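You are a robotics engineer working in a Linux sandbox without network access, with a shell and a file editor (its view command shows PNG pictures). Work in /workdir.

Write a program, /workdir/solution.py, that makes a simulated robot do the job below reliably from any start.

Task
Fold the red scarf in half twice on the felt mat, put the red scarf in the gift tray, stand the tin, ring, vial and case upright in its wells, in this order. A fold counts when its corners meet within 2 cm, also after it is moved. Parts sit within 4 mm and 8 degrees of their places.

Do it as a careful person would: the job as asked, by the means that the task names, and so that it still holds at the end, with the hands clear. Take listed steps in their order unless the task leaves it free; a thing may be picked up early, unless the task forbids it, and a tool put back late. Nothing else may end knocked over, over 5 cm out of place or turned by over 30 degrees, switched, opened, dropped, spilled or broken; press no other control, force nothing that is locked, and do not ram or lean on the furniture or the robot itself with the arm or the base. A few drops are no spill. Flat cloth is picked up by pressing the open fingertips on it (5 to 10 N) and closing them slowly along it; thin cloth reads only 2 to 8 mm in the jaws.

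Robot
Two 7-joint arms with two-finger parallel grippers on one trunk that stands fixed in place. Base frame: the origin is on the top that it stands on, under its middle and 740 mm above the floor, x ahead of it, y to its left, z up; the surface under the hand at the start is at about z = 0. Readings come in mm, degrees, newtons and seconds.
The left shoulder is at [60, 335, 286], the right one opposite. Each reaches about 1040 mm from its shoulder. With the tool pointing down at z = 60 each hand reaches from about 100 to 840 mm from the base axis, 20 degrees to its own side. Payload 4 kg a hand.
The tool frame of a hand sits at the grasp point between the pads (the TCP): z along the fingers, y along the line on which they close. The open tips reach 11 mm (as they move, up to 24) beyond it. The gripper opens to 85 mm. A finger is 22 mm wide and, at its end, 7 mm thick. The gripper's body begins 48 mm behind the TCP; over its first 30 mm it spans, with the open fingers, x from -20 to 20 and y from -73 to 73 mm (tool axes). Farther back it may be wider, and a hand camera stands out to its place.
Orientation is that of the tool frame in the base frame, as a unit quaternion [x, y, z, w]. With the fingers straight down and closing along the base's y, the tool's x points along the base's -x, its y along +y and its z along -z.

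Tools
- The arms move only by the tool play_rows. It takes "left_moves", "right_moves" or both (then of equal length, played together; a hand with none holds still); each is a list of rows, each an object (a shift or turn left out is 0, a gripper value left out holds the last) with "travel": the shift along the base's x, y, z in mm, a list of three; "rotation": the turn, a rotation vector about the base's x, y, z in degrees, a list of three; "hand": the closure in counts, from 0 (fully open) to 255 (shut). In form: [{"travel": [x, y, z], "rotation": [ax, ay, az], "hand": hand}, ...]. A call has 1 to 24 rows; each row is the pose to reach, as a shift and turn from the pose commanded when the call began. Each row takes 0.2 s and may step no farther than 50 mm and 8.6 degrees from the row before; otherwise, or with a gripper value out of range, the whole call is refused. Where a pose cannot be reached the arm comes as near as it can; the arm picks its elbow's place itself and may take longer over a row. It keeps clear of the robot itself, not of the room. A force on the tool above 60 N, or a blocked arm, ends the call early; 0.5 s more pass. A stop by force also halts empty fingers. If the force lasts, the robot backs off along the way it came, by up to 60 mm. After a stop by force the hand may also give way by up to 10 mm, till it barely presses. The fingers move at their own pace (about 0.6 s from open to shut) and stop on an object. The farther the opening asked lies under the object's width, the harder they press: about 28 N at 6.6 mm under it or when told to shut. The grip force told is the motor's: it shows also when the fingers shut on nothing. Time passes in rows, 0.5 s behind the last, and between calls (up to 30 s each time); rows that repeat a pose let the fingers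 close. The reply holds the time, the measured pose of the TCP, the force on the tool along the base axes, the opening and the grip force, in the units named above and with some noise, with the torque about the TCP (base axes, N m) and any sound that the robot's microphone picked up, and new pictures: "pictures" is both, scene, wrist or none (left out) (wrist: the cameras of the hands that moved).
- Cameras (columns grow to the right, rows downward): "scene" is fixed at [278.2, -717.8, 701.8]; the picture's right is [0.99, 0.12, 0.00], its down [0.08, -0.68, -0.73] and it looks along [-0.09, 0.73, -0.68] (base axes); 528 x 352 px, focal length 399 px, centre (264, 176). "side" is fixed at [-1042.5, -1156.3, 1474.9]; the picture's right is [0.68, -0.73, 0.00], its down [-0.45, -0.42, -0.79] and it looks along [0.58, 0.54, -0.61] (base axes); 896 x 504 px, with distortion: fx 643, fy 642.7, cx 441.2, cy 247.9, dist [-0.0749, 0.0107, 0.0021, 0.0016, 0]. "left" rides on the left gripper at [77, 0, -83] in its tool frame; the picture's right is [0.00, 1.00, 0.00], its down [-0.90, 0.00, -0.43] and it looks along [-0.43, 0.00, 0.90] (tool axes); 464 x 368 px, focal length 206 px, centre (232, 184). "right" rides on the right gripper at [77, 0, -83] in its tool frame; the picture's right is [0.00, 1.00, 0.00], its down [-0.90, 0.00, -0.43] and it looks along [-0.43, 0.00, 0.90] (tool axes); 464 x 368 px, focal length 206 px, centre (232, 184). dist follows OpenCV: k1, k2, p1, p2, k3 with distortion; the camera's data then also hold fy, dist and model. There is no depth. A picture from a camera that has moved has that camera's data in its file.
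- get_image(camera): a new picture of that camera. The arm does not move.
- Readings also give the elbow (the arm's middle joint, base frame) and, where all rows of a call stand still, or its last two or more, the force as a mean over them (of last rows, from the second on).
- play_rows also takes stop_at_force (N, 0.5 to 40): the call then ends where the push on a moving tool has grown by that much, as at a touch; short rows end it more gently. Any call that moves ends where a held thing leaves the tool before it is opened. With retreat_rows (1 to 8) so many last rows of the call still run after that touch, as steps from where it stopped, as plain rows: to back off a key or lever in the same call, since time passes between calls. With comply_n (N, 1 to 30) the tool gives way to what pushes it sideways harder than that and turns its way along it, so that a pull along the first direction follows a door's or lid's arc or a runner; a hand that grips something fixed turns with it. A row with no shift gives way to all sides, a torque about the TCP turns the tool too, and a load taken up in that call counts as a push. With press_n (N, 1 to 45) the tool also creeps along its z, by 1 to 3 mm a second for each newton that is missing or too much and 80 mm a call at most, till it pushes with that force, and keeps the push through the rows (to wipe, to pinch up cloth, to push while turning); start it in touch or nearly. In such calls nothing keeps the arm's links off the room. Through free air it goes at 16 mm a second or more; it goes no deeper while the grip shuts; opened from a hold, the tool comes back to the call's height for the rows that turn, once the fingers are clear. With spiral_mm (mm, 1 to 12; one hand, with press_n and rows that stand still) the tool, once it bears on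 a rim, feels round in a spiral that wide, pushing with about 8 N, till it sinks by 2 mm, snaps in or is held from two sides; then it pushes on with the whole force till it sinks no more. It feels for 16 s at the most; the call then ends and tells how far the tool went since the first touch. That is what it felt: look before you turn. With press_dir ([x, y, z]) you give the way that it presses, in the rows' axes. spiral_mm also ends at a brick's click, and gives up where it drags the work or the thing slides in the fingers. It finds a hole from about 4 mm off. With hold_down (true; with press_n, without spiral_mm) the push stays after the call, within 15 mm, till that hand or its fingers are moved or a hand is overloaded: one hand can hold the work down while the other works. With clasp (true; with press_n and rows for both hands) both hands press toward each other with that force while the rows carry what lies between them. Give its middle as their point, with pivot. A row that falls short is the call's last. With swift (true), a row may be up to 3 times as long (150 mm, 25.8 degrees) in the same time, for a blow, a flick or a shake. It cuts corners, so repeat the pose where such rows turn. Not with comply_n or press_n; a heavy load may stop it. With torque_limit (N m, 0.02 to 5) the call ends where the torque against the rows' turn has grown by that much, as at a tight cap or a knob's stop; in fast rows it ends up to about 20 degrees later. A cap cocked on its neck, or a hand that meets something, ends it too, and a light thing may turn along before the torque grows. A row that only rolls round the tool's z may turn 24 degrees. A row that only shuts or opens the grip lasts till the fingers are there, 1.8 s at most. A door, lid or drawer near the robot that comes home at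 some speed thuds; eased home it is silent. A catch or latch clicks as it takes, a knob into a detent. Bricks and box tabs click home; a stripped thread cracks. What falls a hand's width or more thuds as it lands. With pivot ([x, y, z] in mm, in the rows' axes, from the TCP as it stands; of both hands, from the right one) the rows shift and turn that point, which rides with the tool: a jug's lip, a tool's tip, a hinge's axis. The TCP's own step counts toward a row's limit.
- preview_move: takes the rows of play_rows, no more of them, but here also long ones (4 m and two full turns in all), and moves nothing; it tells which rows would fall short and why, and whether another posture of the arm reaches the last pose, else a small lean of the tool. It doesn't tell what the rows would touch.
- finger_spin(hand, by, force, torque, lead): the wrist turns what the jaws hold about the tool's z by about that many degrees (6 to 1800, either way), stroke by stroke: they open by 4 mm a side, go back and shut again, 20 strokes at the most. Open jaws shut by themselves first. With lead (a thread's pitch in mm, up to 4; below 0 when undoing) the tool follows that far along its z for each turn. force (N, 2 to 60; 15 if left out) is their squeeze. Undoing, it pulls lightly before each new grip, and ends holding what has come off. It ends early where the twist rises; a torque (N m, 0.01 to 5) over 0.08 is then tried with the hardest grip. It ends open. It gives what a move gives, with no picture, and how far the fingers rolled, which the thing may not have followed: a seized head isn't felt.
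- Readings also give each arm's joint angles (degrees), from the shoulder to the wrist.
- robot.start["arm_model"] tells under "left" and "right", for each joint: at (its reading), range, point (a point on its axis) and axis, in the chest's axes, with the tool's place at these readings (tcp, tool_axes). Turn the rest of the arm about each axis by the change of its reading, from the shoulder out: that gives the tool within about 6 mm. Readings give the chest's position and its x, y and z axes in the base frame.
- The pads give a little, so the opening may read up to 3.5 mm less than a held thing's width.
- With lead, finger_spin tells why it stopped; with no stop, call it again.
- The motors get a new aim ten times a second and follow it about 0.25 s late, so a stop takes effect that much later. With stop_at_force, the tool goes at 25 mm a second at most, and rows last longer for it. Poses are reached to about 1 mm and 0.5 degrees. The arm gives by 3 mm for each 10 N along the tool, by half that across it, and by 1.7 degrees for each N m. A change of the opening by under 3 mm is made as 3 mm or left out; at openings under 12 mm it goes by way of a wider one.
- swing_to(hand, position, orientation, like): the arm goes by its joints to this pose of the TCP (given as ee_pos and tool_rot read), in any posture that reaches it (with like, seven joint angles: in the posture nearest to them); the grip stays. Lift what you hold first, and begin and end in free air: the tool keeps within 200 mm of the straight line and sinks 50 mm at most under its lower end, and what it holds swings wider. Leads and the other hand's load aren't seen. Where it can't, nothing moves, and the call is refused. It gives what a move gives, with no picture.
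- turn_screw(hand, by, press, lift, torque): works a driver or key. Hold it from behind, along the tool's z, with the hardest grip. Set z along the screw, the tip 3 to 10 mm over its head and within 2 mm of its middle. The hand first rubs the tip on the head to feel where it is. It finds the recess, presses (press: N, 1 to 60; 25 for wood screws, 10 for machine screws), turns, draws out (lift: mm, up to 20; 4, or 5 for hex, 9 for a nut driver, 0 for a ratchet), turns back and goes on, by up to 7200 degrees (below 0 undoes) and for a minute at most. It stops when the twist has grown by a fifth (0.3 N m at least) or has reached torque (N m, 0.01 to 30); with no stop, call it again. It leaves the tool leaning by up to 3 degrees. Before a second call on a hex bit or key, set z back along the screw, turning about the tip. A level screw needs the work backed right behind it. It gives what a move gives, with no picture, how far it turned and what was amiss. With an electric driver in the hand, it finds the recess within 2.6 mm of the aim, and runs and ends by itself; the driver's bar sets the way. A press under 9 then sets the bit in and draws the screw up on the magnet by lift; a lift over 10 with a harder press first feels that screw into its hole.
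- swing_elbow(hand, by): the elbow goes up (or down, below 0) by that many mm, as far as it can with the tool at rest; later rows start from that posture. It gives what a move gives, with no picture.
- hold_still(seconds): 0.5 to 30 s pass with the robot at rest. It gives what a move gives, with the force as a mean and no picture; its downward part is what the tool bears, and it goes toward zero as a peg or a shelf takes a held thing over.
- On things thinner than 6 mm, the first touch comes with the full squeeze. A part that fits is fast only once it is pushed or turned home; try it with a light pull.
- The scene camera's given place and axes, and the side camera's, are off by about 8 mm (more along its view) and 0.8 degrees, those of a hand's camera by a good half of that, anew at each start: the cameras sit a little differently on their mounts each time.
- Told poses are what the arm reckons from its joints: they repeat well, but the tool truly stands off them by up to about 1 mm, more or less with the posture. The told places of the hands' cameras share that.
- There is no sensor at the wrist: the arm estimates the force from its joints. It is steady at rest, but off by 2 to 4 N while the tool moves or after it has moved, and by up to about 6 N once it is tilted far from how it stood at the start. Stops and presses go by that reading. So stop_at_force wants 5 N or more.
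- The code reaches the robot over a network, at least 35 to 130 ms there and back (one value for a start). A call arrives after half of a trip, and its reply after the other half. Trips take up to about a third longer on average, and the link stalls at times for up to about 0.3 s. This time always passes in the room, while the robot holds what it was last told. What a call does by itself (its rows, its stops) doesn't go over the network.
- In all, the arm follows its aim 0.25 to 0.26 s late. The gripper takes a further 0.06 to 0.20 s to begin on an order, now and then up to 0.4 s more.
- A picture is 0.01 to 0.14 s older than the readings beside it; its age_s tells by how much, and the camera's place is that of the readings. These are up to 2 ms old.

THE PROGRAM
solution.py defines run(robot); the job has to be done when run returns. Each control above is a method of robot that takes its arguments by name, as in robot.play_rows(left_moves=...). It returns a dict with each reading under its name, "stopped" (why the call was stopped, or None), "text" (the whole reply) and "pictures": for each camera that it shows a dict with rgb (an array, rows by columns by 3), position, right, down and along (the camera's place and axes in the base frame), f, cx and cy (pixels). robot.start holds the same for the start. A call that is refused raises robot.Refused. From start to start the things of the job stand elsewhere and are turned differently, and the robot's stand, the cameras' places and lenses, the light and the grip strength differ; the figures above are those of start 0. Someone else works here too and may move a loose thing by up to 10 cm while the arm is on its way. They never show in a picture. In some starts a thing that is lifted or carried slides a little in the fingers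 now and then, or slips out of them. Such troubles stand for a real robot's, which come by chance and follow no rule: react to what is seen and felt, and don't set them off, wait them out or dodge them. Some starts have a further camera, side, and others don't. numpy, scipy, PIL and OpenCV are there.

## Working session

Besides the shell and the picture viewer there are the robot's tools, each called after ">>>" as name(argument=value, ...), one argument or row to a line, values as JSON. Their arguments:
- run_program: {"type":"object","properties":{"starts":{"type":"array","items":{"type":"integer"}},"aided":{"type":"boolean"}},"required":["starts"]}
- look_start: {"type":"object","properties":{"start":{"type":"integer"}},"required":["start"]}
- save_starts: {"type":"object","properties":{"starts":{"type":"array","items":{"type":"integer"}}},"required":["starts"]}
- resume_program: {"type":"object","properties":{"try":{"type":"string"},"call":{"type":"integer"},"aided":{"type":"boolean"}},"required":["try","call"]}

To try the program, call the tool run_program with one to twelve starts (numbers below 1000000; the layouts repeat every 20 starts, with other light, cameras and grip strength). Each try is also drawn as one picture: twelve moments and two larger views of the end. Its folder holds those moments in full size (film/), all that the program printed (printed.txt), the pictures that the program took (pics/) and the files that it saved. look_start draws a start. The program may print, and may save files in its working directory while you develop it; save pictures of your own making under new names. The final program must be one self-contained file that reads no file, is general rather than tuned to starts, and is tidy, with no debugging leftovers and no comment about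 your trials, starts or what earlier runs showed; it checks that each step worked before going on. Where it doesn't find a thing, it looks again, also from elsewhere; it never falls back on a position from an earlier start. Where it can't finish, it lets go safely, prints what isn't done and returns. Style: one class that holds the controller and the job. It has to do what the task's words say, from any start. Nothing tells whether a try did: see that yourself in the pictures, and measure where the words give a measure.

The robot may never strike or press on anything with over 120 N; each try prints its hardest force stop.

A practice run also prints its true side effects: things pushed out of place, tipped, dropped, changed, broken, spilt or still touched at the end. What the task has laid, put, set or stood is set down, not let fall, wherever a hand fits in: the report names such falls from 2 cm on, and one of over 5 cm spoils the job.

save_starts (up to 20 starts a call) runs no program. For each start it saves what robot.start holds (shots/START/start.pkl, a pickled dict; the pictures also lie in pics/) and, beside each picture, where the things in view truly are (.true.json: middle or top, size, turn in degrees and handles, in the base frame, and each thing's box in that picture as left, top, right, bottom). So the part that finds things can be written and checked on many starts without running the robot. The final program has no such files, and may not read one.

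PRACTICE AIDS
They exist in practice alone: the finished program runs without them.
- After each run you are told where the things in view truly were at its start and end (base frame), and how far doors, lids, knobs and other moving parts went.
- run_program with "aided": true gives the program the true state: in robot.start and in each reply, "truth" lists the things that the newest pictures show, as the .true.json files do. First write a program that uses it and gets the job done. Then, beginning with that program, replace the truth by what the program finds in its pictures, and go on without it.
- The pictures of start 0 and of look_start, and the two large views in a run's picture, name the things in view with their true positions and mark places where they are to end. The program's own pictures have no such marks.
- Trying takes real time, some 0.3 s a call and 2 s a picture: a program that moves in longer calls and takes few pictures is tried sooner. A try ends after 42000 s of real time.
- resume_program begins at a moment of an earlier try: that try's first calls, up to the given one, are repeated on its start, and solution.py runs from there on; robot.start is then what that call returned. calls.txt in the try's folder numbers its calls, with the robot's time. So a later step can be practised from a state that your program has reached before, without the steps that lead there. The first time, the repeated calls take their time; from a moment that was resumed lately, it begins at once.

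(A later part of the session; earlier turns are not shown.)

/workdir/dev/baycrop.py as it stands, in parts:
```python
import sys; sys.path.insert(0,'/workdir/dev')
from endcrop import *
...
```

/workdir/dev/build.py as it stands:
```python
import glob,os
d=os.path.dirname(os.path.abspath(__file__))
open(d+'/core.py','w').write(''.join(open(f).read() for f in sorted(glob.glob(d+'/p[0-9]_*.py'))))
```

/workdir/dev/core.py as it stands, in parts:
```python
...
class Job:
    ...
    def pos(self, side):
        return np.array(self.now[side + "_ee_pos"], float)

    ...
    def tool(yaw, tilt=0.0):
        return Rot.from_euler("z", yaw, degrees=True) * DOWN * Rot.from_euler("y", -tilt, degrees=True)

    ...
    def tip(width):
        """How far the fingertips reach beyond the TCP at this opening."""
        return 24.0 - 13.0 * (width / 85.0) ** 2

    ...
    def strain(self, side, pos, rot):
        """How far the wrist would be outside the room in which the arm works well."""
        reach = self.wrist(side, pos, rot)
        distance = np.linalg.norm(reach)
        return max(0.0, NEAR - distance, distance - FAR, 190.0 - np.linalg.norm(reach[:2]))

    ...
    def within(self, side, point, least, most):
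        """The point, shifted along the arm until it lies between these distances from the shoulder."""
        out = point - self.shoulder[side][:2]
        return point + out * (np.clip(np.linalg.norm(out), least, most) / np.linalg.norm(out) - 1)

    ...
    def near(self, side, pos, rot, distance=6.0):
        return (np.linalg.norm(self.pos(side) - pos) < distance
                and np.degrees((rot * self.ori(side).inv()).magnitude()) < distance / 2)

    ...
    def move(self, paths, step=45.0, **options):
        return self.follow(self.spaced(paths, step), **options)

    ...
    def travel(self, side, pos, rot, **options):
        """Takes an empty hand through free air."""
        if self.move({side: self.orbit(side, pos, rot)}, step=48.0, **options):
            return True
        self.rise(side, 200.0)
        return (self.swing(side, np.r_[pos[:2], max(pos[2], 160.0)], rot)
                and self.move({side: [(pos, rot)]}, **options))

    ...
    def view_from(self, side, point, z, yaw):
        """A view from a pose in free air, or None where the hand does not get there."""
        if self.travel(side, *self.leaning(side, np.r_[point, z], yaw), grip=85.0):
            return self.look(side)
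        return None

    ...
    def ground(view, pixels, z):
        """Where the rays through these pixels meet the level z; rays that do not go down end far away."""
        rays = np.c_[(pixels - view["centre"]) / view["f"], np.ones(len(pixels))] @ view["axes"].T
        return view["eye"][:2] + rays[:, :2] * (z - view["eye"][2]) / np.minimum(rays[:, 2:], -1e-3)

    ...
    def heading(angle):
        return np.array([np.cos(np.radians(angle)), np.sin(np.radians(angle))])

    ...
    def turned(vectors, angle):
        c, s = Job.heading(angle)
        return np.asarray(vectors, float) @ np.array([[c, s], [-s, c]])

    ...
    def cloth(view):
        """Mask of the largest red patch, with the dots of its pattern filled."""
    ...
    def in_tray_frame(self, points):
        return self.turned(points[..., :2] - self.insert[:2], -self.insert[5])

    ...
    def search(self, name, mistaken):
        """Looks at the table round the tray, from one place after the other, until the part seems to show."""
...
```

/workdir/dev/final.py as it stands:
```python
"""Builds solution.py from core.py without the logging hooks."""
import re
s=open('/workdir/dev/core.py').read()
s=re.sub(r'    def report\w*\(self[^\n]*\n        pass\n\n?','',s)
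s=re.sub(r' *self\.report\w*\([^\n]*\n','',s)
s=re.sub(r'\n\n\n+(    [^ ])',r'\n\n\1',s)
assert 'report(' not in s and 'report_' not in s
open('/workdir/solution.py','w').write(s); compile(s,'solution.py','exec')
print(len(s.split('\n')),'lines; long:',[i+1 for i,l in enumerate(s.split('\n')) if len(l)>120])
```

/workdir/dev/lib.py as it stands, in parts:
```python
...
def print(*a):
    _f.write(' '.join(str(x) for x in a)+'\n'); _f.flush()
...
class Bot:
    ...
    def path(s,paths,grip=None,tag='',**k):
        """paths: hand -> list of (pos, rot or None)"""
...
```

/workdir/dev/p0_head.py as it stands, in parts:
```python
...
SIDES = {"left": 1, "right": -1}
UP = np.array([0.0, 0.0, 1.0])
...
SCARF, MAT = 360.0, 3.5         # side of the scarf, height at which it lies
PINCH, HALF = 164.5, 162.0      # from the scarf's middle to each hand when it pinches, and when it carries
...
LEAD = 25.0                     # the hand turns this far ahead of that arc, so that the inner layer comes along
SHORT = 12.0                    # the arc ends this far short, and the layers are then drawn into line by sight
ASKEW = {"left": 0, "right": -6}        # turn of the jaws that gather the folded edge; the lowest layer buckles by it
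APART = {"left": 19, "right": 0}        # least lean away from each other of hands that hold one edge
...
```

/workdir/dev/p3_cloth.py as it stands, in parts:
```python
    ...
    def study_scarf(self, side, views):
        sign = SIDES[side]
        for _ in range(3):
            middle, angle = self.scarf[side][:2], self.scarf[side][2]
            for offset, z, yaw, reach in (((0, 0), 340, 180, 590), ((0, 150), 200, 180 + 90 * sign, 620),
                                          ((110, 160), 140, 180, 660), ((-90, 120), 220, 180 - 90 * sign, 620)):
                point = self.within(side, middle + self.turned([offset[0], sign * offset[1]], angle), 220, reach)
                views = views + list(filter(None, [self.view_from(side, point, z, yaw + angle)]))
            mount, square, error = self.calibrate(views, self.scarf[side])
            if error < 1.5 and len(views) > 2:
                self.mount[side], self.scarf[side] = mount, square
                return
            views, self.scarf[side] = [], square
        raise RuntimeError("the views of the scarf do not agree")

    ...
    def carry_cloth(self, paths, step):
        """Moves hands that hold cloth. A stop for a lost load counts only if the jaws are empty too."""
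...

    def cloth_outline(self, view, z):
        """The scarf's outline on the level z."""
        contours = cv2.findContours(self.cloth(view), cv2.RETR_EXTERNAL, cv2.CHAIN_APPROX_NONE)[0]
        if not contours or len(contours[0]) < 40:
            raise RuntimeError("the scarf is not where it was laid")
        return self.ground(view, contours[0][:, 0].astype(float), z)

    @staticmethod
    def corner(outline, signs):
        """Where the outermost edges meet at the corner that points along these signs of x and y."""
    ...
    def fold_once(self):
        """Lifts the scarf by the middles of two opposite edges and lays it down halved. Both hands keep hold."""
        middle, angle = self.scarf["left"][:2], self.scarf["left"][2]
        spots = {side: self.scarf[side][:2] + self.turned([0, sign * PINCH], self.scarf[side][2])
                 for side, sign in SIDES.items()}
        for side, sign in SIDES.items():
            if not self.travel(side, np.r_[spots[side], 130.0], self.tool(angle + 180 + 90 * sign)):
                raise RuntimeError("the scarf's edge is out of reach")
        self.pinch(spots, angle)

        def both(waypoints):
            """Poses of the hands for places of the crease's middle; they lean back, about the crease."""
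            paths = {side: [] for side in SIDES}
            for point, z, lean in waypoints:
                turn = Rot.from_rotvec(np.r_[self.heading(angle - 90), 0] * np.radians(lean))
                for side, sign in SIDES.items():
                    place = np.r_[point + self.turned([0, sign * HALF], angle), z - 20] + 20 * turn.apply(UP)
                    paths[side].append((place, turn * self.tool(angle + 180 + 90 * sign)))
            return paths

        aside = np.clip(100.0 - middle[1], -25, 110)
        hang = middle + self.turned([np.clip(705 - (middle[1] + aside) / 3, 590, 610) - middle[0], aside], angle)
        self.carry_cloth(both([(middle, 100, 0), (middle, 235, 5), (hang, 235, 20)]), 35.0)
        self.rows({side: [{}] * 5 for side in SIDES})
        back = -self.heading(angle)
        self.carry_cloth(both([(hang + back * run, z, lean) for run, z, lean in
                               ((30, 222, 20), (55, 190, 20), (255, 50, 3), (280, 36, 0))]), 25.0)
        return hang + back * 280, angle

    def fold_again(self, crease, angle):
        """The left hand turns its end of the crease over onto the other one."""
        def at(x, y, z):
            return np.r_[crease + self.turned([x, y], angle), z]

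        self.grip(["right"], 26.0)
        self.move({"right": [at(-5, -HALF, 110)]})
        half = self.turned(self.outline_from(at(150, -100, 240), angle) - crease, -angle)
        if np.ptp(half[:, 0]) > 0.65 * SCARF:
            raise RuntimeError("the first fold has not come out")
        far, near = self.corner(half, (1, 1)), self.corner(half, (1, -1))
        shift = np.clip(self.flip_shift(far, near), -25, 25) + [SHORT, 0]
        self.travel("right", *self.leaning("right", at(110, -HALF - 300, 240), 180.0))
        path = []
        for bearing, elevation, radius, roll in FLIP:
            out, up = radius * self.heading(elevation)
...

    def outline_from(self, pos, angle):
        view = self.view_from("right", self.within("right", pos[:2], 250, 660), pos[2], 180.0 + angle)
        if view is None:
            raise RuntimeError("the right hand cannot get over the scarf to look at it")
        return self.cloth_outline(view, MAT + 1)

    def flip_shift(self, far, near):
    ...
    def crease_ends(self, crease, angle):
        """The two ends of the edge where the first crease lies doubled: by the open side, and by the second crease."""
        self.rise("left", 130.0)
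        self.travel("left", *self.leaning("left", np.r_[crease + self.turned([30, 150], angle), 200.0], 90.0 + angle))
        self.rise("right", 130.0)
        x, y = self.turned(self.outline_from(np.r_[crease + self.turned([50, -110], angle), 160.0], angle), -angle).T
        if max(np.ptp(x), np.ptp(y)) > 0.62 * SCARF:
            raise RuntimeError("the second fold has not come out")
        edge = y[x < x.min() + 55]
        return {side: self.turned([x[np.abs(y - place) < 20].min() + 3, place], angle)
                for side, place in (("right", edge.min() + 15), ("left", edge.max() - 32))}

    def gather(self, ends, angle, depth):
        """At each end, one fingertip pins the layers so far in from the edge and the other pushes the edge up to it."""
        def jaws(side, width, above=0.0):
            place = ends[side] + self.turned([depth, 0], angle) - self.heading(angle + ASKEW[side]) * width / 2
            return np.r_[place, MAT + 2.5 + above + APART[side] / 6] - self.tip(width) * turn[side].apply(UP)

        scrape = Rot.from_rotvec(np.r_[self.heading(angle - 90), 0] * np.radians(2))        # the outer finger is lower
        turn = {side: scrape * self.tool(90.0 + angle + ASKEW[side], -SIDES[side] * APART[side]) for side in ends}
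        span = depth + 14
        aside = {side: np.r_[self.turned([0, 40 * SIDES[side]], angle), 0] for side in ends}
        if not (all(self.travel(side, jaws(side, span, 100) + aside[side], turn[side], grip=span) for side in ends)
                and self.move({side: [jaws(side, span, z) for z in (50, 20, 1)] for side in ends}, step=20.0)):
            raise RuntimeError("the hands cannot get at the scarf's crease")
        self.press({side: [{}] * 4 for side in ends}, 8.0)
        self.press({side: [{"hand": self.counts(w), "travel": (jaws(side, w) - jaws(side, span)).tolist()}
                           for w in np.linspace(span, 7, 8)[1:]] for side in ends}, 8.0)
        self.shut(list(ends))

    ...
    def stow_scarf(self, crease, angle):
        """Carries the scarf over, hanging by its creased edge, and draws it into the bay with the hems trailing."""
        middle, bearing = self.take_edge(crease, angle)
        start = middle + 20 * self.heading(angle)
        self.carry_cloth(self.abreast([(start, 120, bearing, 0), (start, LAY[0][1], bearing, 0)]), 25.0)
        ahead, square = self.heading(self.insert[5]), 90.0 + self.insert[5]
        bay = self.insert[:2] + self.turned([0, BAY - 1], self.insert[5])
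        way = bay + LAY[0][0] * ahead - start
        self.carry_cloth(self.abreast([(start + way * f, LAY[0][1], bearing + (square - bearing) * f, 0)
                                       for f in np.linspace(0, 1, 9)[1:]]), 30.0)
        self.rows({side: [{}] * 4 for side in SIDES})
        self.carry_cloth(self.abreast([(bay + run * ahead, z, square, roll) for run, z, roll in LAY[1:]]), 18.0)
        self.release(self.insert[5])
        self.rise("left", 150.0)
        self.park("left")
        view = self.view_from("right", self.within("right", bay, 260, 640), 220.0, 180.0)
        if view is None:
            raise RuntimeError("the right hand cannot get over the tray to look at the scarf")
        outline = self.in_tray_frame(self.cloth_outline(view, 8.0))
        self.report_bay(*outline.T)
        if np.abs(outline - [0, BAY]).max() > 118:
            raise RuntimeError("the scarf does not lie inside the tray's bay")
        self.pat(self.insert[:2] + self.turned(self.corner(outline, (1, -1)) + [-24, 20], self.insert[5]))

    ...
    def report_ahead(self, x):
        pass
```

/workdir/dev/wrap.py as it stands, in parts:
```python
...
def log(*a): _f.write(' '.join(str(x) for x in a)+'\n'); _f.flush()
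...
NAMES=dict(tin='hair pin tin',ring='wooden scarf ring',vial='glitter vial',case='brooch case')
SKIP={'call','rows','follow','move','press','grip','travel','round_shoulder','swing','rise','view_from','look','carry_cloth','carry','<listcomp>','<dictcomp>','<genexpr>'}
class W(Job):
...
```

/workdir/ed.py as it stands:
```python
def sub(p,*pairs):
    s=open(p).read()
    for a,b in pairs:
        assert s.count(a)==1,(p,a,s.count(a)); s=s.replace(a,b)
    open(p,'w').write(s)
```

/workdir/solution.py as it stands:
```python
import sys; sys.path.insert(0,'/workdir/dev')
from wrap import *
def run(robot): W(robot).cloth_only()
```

```bash
cd /workdir; cat > /tmp/e.py <<'E'
import sys; sys.path[:0]=['/workdir','/workdir/dev']
from ed import sub
sub('dev/p0_head.py',('SHORT = 12.0 ','SHORT = 8.0  '))
sub('dev/p3_cloth.py',
('''        aside = np.clip(100.0 - middle[1], -25, 110)
        hang = middle + self.turned([np.clip(705 - (middle[1] + aside) / 3, 590, 610) - middle[0], aside], angle)
''','''        hang = middle + self.turned([612.0 - middle[0], np.clip(100.0 - middle[1], -25, 110)], angle)
'''),
('''        for _ in range(3):
            x, y = self.turned(self.outline_from(at(160, -HALF - 60, 170), angle) - crease, -angle).T
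            ahead = x[y < y.min() + 60].max() - near[0] - 4.5
            self.report_ahead(ahead)
            if ahead < 3:
                break
            self.carry_cloth({"left": [self.pos("left") - np.r_[min(ahead, 16) * self.heading(angle), 0]]}, 4.0)
''','''        for _ in range(3):      # a pull on the crease draws the top corner back and outward by the same amount
            border = self.cloth_print(self.view_over(at(160, -HALF - 60, 170), angle))
            ahead = np.mean(self.corner(self.turned(border - crease, -angle), (1, -1)) - near) - 4
            self.report_ahead(ahead)
            if ahead < 2.5:
                break
            self.carry_cloth({"left": [self.pos("left") - np.r_[min(ahead, 14) * self.heading(angle), 0]]}, 4.0)
'''),
('''    def outline_from(self, pos, angle):
        view = self.view_from("right", self.within("right", pos[:2], 250, 660), pos[2], 180.0 + angle)
        if view is None:
            raise RuntimeError("the right hand cannot get over the scarf to look at it")
        return self.cloth_outline(view, MAT + 1)
''','''    def view_over(self, pos, angle):
        view = self.view_from("right", self.within("right", pos[:2], 250, 660), pos[2], 180.0 + angle)
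        if view is None:
            raise RuntimeError("the right hand cannot get over the scarf to look at it")
        return view
'''),
('half = self.turned(self.outline_from(at(150, -100, 240), angle) - crease, -angle)',
 'half = self.turned(self.cloth_outline(self.view_over(at(150, -100, 240), angle)) - crease, -angle)'),
('''        x, y = self.turned(self.outline_from(np.r_[crease + self.turned([50, -110], angle), 160.0], angle), -angle).T
''','''        view = self.view_over(np.r_[crease + self.turned([50, -110], angle), 160.0], angle)
        x, y = self.turned(self.cloth_outline(view), -angle).T
'''),
('''    def cloth_outline(self, view, z):''','''    def cloth_outline(self, view, z=MAT + 1):'''),
('''    @staticmethod
    def corner(outline, signs):''','''    def cloth_print(self, view):
        """Points of the white print on the scarf's top layer."""
        inside = cv2.erode(self.cloth(view), np.ones((7, 7), np.uint8)) > 0
        pixels = np.argwhere(inside & (view["tones"][..., 1] < 0.58))[:, ::-1]
        if len(pixels) < 40:
            raise RuntimeError("the scarf is not where it was laid")
        return self.ground(view, pixels.astype(float), MAT + 1)

    @staticmethod
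    def corner(outline, signs):'''),
('''        def jaws(side, width, above=0.0):
            place = ends[side] + self.turned([depth, 0], angle) - self.heading(angle + ASKEW[side]) * width / 2
            return np.r_[place, MAT + 2.5 + above + APART[side] / 6] - self.tip(width) * turn[side].apply(UP)

        scrape = Rot.from_rotvec(np.r_[self.heading(angle - 90), 0] * np.radians(2))        # the outer finger is lower
        turn = {side: scrape * self.tool(90.0 + angle + ASKEW[side], -SIDES[side] * APART[side]) for side in ends}
        span = depth + 14
        aside = {side: np.r_[self.turned([0, 40 * SIDES[side]], angle), 0] for side in ends}
        if not (all(self.travel(side, jaws(side, span, 100) + aside[side], turn[side], grip=span) for side in ends)
                and self.move({side: [jaws(side, span, z) for z in (50, 20, 1)] for side in ends}, step=20.0)):
''','''        def jaws(side, width, above=0.0):
            place = ends[side] + self.turned([depth, 0], angle) - self.heading(angle + ASKEW[side]) * width / 2
            return np.r_[place, MAT + 2.5 + above + lean[side] / 6] - self.tip(width) * turn(side).apply(UP)

        def turn(side):
            return scrape * self.tool(90.0 + angle + ASKEW[side], -SIDES[side] * lean[side])

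        scrape = Rot.from_rotvec(np.r_[self.heading(angle - 90), 0] * np.radians(2))        # the outer finger is lower
        lean, span = dict(APART), depth + 14
        while lean["left"] < 40 and self.strain("left", jaws("left", span), turn("left")) > 9:
            lean["left"] += 1
        aside = {side: np.r_[self.turned([0, 40 * SIDES[side]], angle), 0] for side in ends}
        if not (all(self.travel(side, jaws(side, span, 100) + aside[side], turn(side), grip=span) for side in ends)
                and self.move({side: [jaws(side, span, z) for z in (50, 20, 1)] for side in ends}, step=20.0)):
'''),
('''        view = self.view_from("right", self.within("right", bay, 260, 640), 220.0, 180.0)
        if view is None:
            raise RuntimeError("the right hand cannot get over the tray to look at the scarf")
        outline = self.in_tray_frame(self.cloth_outline(view, 8.0))
''','''        outline = self.in_tray_frame(self.cloth_outline(self.view_over(np.r_[bay, 220.0], 0.0), 8.0))
'''))
sub('dev/wrap.py',("'view_from','look',","'view_from','view_over','look',"))
E
python3 /tmp/e.py && python3 dev/build.py; cat pl.sh; cat > slips.py <<'E'
import glob,re,sys
for f in sorted(glob.glob('runs/*_start*/log.txt')):
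    run=f.split('/')[1]
    if not re.match(r'\d+_',run) or int(run.split('_')[0])<int(sys.argv[1]): continue
    L=[l for l in open(f) if l.startswith('[')]
    for i,l in enumerate(L):
        tag=l.split()[1]
        if tag in('pick','stand','seat','in_hand','set_down') and re.search('left the|lost|thud|slip|slid',l):
            nxt=' '.join(L[i:i+6]); parts=re.findall(r' (tin|ring|vial|case)(\[[^\]]*\])y\S*?t(\d+)',nxt)
            print(run,l.split()[0][1:],tag,re.search(r' r(\[[^\]]*\])',l).group(1),re.search(r' w(\S+)',l).group(1),[p for p in parts if int(p[2])>5][-1:], l[-110:].strip()[-60:])
E
python3 slips.py 100 | cut -c1-190 | tail -50
```

```text
for f in runs/$1_start*/log.txt; do s=${f#*start}; s=${s%/*}; echo "$s: $(grep -c '^R plan' $f) plans $(grep -c ' search \].* t=' $f) search $(grep -c 'left the tool' $f) slips $(grep -c spiral $f) spiral; $(grep '^R wells' $f | head -1 | cut -d' ' -f3) $(grep '^R wells' $f | tail -1 | cut -d' ' -f3-) $(grep -E 'FAIL|REFUSED' $f | cut -c1-120)"; done
109_start51 133 pick [83.8,-558.0,78.1] 20.9 [('ring', '[86,-556,15]', '6')] ng left the tool; the commanded pose is now the measured one
148_start64 123 in_hand [565.2,-608.9,74.2] 42.3 [] ng left the tool; the commanded pose is now the measured one
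206_start160 109 seat [369.1,-185.6,41.9] 50.2 [('tin', '[366,-186,25]', '9')] ng left the tool; the commanded pose is now the measured one
206_start160 124 pick [193.0,-308.0,35.3] 31.4 [] ng left the tool; the commanded pose is now the measured one
```

```bash
cd /workdir; python3 dev/build.py; python3 dev/final.py; wc -l solution.py
```

```text
1153 lines; long: [149, 417, 750]
1152 solution.py
```

```bash
cd /workdir; cat dev/p0_head.py dev/p1_motion.py
```

```text
"""Fold the red scarf twice, lay it in the gift tray and stand four parts in the tray's wells.

Lengths are in mm, angles in degrees, forces in newtons, all in the base frame unless said otherwise.
A hand's yaw is 0 with its camera toward -x and its jaws closing along y; its tilt leans it toward its camera.
The pose of a thing is (x, y, z of its foot, roll, pitch, yaw).
"""
import cv2
import numpy as np
from scipy.ndimage import map_coordinates, maximum_filter
from scipy.optimize import least_squares
from scipy.spatial.transform import Rotation as Rot

SIDES = {"left": 1, "right": -1}
UP = np.array([0.0, 0.0, 1.0])
DOWN = Rot.from_quat([0, 1, 0, 0])
WRIST = 309.0                   # from the TCP back to the wrist's centre
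NEAR, FAR = 258.0, 712.0        # distances of the wrist from the shoulder at which the arm works well

SCARF, MAT = 360.0, 3.5         # side of the scarf, height at which it lies
PINCH, HALF = 164.5, 162.0      # from the scarf's middle to each hand when it pinches, and when it carries
SPAN, BIAS = 32.0, 5.0          # opening of the jaws for that pinch, and their turn, which makes the cloth buckle
COUNTER = 18.0                  # their turn the other way for the rest of the pinch, which brings the halves in line
FLIP = (    # the second fold's arc about the middle of the first crease: bearing, elevation, radius, roll of the hand
    (89, 15, 163, 1), (85, 27, 163, 4), (76, 38, 165, 12), (62, 44, 167, 24), (42, 45, 172, 39), (20, 44, 180, 49),
    (0, 43, 187, 52), (-17, 42, 191, 42), (-32, 38, 194, 34), (-45, 34, 195, 24), (-55, 28, 194, 17),
    (-64, 22, 188, 12), (-73, 17, 177, 8), (-90, 7, 152, 0))
LEAD = 25.0                     # the hand turns this far ahead of that arc, so that the inner layer comes along
SHORT = 8.0                     # the arc ends this far short, and the layers are then drawn into line by sight
ASKEW = {"left": 0, "right": -6}        # turn of the jaws that gather the folded edge; the lowest layer buckles by it
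APART = {"left": 19, "right": 0}        # least lean away from each other of hands that hold one edge
LAY = (     # the fingertips' way over the tray's far wall into the bay: run from its middle, height, roll of the hands
    (195, 185, 0), (150, 160, 0), (120, 135, 0), (90, 102, -5), (50, 66, -10), (0, 40, -12), (-49, 13, -10))
INSERT_TOP, WELL_FLOOR = 16.0, 8.0
BAY = 147.0                     # from the row of wells to the middle of the tray's free bay
PARTS = {                       # width, height, place of the well along the row; in the order of the task
    "tin": (50.0, 25.0, 74.0),
    "ring": (32.0, 26.0, 16.5),
    "vial": (23.0, 42.0, -27.5),
    "case": (44.0, 29.0, -77.0),
}
OPEN_BY = 16.0                  # the jaws come down this much wider than the part
HOVERS = (110.0, 55.0)          # heights over the grasp from which a part is looked at
CARRY = 44.0                    # least height of a carried part's foot

# Pictures are read in three tones: log brightness, log red over green and log blue over green.
LIGHT, RED, BLUE = np.eye(3)
FELT = 0.11 * RED - 0.07 * BLUE         # the mat's colour, to which all pictures are balanced
CUES = {    # the tone in which a part stands out, that patch's size and height, and its ranges of red and blue
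    "tin": (RED + BLUE, 20.0, 25.0, (0.04, 0.65), (-0.14, 0.22)),
    "ring": (-LIGHT, 9.0, 26.0, (0.11, 1.2), (-1.3, -0.08)),
    "vial": (-RED - 0.5 * BLUE, 8.0, 24.0, (-1.0, 0.15), (-1.5, -0.2)),
    "case": (BLUE - RED, 24.0, 22.0, (-0.8, -0.04), (0.15, 1.2)),
}
LIKELY = 0.42                   # share of a part's edges that must show from afar, to go and look closer
SURE = {"tin": 0.45, "ring": 0.7, "vial": 0.48, "case": 0.62}       # the share that must show from close by
HIGH = {"tin": 3.2, "ring": 6.5, "vial": 4.0, "case": 3.2}          # a part that seems this high sits on the well's rim


class Job:
    """Controller and job. A step that cannot be done raises RuntimeError, which work() reports."""

    def __init__(self, robot):
        self.robot = robot
        self.now = robot.start
        self.model = {s: {k: np.array(v, float) for k, v in robot.start["arm_model"][s].items()} for s in SIDES}
        self.chest = np.array(robot.start["chest position"], float)
        self.chest_axes = np.array(robot.start["chest axes"], float).T
        self.shoulder = {s: self.chest + self.chest_axes @ (self.model[s]["point"][0] * (1, 1, 0)) for s in SIDES}
        self.mount = {s: np.zeros(6) for s in SIDES}
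        self.cast = {}
        self.strength = {}
        self.scarf = {}
        self.held = None
        self.insert = None
        self.loose = {}
        self.blocked = {name: [] for name in PARTS}
        self.handled = set()
        self.origin = None
        self.done = []

    # ------------------------------------------------------------------ readings and kinematics

    def call(self, name, **args):
        self.now = getattr(self.robot, name)(**args)
        return self.now

    def pos(self, side):
        return np.array(self.now[side + "_ee_pos"], float)

    def ori(self, side):
        return Rot.from_quat(self.now[side + "_tool_rot"])

    def width(self, side):
        return float(self.now[side + "_width"])

    @staticmethod
    def tool(yaw, tilt=0.0):
        return Rot.from_euler("z", yaw, degrees=True) * DOWN * Rot.from_euler("y", -tilt, degrees=True)

    @staticmethod
    def counts(width):
        return int(round(np.clip(255 * (1 - width / 85.0), 0, 255)))

    @staticmethod
    def tip(width):
        """How far the fingertips reach beyond the TCP at this opening."""
        return 24.0 - 13.0 * (width / 85.0) ** 2

    def wrist(self, side, pos, rot):
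        """The wrist's centre, seen from the shoulder."""
        return pos - WRIST * rot.apply(UP) - self.shoulder[side]

    def strain(self, side, pos, rot):
        """How far the wrist would be outside the room in which the arm works well."""
        reach = self.wrist(side, pos, rot)
        distance = np.linalg.norm(reach)
        return max(0.0, NEAR - distance, distance - FAR, 190.0 - np.linalg.norm(reach[:2]))

    def leaning(self, side, pos, yaw, toward=None):
        """The pose at pos that leans no more than its reach asks, along the arm or along the bearing given."""
        pos = np.array(pos, float)
        toward = self.bearing(pos - self.shoulder[side]) if toward is None else toward
        hinge = np.r_[self.heading(toward + 90), 0]
        turns = [Rot.from_rotvec(hinge * np.radians(lean)) * self.tool(yaw) for lean in sorted(range(-36, 37), key=abs)]
        return pos, min(turns, key=lambda rot: self.strain(side, pos, rot))

    def within(self, side, point, least, most):
        """The point, shifted along the arm until it lies between these distances from the shoulder."""
        out = point - self.shoulder[side][:2]
        return point + out * (np.clip(np.linalg.norm(out), least, most) / np.linalg.norm(out) - 1)

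    def chain(self, side, joints):
        """TCP, tool axes, and a point and the axis of each joint."""
        model = self.model[side]
        turn, shift = self.chest_axes, self.chest
        points, axes = np.empty((7, 3)), np.empty((7, 3))
        steps = Rot.from_rotvec(model["axis"] * np.radians(joints - model["at"])[:, None]).as_matrix()
        for i in range(7):
            points[i] = turn @ model["point"][i] + shift
            axes[i] = turn @ model["axis"][i]
            turn = turn @ steps[i]
            shift = points[i] - turn @ model["point"][i]
        return turn @ model["tcp"] + shift, turn @ model["tool_axes"].T, points, axes

    def posture(self, side, pos, rot):
        """Joint angles that reach a pose with the elbow up, or None."""
        model, goal = self.model[side], rot.as_matrix()
        low, high = model["range"].T + np.array([[1.5], [-1.5]])
        joints = np.array([self.bearing(self.wrist(side, pos, rot)) * np.sign(model["axis"][0][2]), 25, 0, 100, 0, 55, 0])
        _, facing, _, axes = self.chain(side, joints)
        twist = Rot.from_matrix(goal @ facing.T).as_quat()
        joints[6] = (np.degrees(2 * np.arctan2(twist[:3] @ axes[6], twist[3])) + 180) % 360 - 180
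        for step in range(60):
            joints = np.clip(joints, low, high)
            tcp, facing, points, axes = self.chain(side, joints)
            error = np.r_[(pos - tcp) / 300.0, Rot.from_matrix(goal @ facing.T).as_rotvec()]
            if step > 5 and np.abs(error).max() < 2e-3:
                return joints
            jacobian = np.vstack([np.cross(axes, tcp - points).T / 300.0, axes.T])
            inverse = jacobian.T @ np.linalg.inv(jacobian @ jacobian.T + 2e-3 * np.eye(6))
            upright = -0.3 * np.radians(joints) * (np.arange(7) == 2) * (step < 25)
            change = inverse @ error + upright - inverse @ (jacobian @ upright)
            joints = joints + np.degrees(change * min(1.0, 0.4 / max(np.abs(change).max(), 1e-9)))
        return None

    def stance(self, side, pos, rot):
        """A pose as the wrist's radius and bearing about the shoulder, height, unwrapped yaw and the hand's lean."""
        reach = self.wrist(side, pos, rot)
        _, _, z, w = (DOWN.inv() * rot).as_quat()
        bearing = self.bearing(reach)
        yaw = bearing + (-np.degrees(2 * np.arctan2(z, w)) - bearing) % 360
        lean = np.degrees((self.tool(yaw).inv() * rot).as_rotvec())
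        return np.r_[np.linalg.norm(reach[:2]), bearing, pos[2], yaw, lean[:2]]

    def from_stance(self, side, stance):
        radius, bearing, z, yaw = stance[:4]
        rot = self.tool(yaw) * Rot.from_rotvec(np.radians(np.r_[stance[4:], 0]))
        return np.r_[self.shoulder[side][:2] + radius * self.heading(bearing) + WRIST * rot.apply(UP)[:2], z], rot

    # ------------------------------------------------------------------ moving

    def rows(self, rows, **options):
        return self.call("play_rows", **{side + "_moves": r for side, r in rows.items()}, **options)

    def grip(self, sides, *widths):
        self.rows({side: [{"hand": self.counts(w)} for w in widths] for side in sides})

    def spaced(self, paths, step):
        """Rows of poses through the waypoints of each hand; a waypoint is a position or (position, rotation)."""
        last = {side: (self.pos(side), self.ori(side)) for side in paths}
        rows = []
        for waypoints in zip(*paths.values()):
            goal = {s: w if isinstance(w, tuple) else (w, last[s][1]) for s, w in zip(paths, waypoints)}
            legs = {s: (goal[s][0] - last[s][0], (goal[s][1] * last[s][1].inv()).as_rotvec()) for s in paths}
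            count = max(1, *(int(np.ceil(max(np.linalg.norm(shift) / step, np.degrees(np.linalg.norm(turn)) / 8.0)))
                             for shift, turn in legs.values()))
            rows += [{s: (last[s][0] + f * shift, Rot.from_rotvec(f * turn) * last[s][1])
                      for s, (shift, turn) in legs.items()} for f in np.arange(1, count + 1) / count]
            last = goal
        return rows

    def near(self, side, pos, rot, distance=6.0):
        return (np.linalg.norm(self.pos(side) - pos) < distance
                and np.degrees((rot * self.ori(side).inv()).magnitude()) < distance / 2)

    def follow(self, rows, grip=None, **options):
        """Plays rows of poses; tells whether the hands got through them."""
        hand = {} if grip is None else {"hand": self.counts(grip)}
        while rows:
            batch, rows = rows[:24], rows[24:]
            moves = {}
            for side in batch[0]:
                here, back = self.pos(side), self.ori(side).inv()
                moves[side] = [{"travel": (row[side][0] - here).tolist(),
                                "rotation": np.degrees((row[side][1] * back).as_rotvec()).tolist(), **hand}
                               for row in batch]
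            if self.rows(moves, **options)["stopped"] or not all(self.near(s, *p, 8.0) for s, p in batch[-1].items()):
                return False
            rows = rows and self.spaced({side: [row[side] for row in rows] for side in rows[0]}, 49.0)
        return True

    def move(self, paths, step=45.0, **options):
        return self.follow(self.spaced(paths, step), **options)

    def swing(self, side, pos, rot):
        """Goes by the joints, to an elbow-up posture where there is one."""
        like = self.posture(side, pos, rot)
        try:
            self.call("swing_to", hand=side, position=pos.tolist(), orientation=rot.as_quat().tolist(),
                      **({} if like is None else {"like": like.tolist()}))
        except self.robot.Refused:
            return False
        return self.near(side, pos, rot)

    def orbit(self, side, pos, rot, step=40.0):
        """Poses round the shoulder, the way that keeps the wrist within its reach and its range of turn."""
        start, end = self.stance(side, self.pos(side), self.ori(side)), self.stance(side, pos, rot)
        span = end - start
        length = np.linalg.norm([span[0], np.radians(span[1]) * max(start[0], end[0]), span[2]])
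        count = int(max(length / step, np.linalg.norm(span[3:]) / 7.5)) + 1
        return [self.from_stance(side, start + span * (k + 1) / count) for k in range(count)]

    def travel(self, side, pos, rot, **options):
        """Takes an empty hand through free air."""
        if self.move({side: self.orbit(side, pos, rot)}, step=48.0, **options):
            return True
        self.rise(side, 200.0)
        return (self.swing(side, np.r_[pos[:2], max(pos[2], 160.0)], rot)
                and self.move({side: [(pos, rot)]}, **options))

    def rise(self, side, z, **options):
        if self.pos(side)[2] < z - 3:
            self.move({side: [np.r_[self.pos(side)[:2], z]]}, **options)

    def view_from(self, side, point, z, yaw):
        """A view from a pose in free air, or None where the hand does not get there."""
        if self.travel(side, *self.leaning(side, np.r_[point, z], yaw), grip=85.0):
            return self.look(side)
        return None

    def park(self, side):
        """Takes a hand up and over to its own side of the scarf."""
        sign = SIDES[side]
        aside = sign * max(335.0, sign * self.scarf[side][1] + 200.0)
        if not self.travel(side, *self.leaning(side, [350.0, aside, 360.0], 180.0), grip=85.0):
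            raise RuntimeError(f"the {side} hand cannot get out of the way")
```

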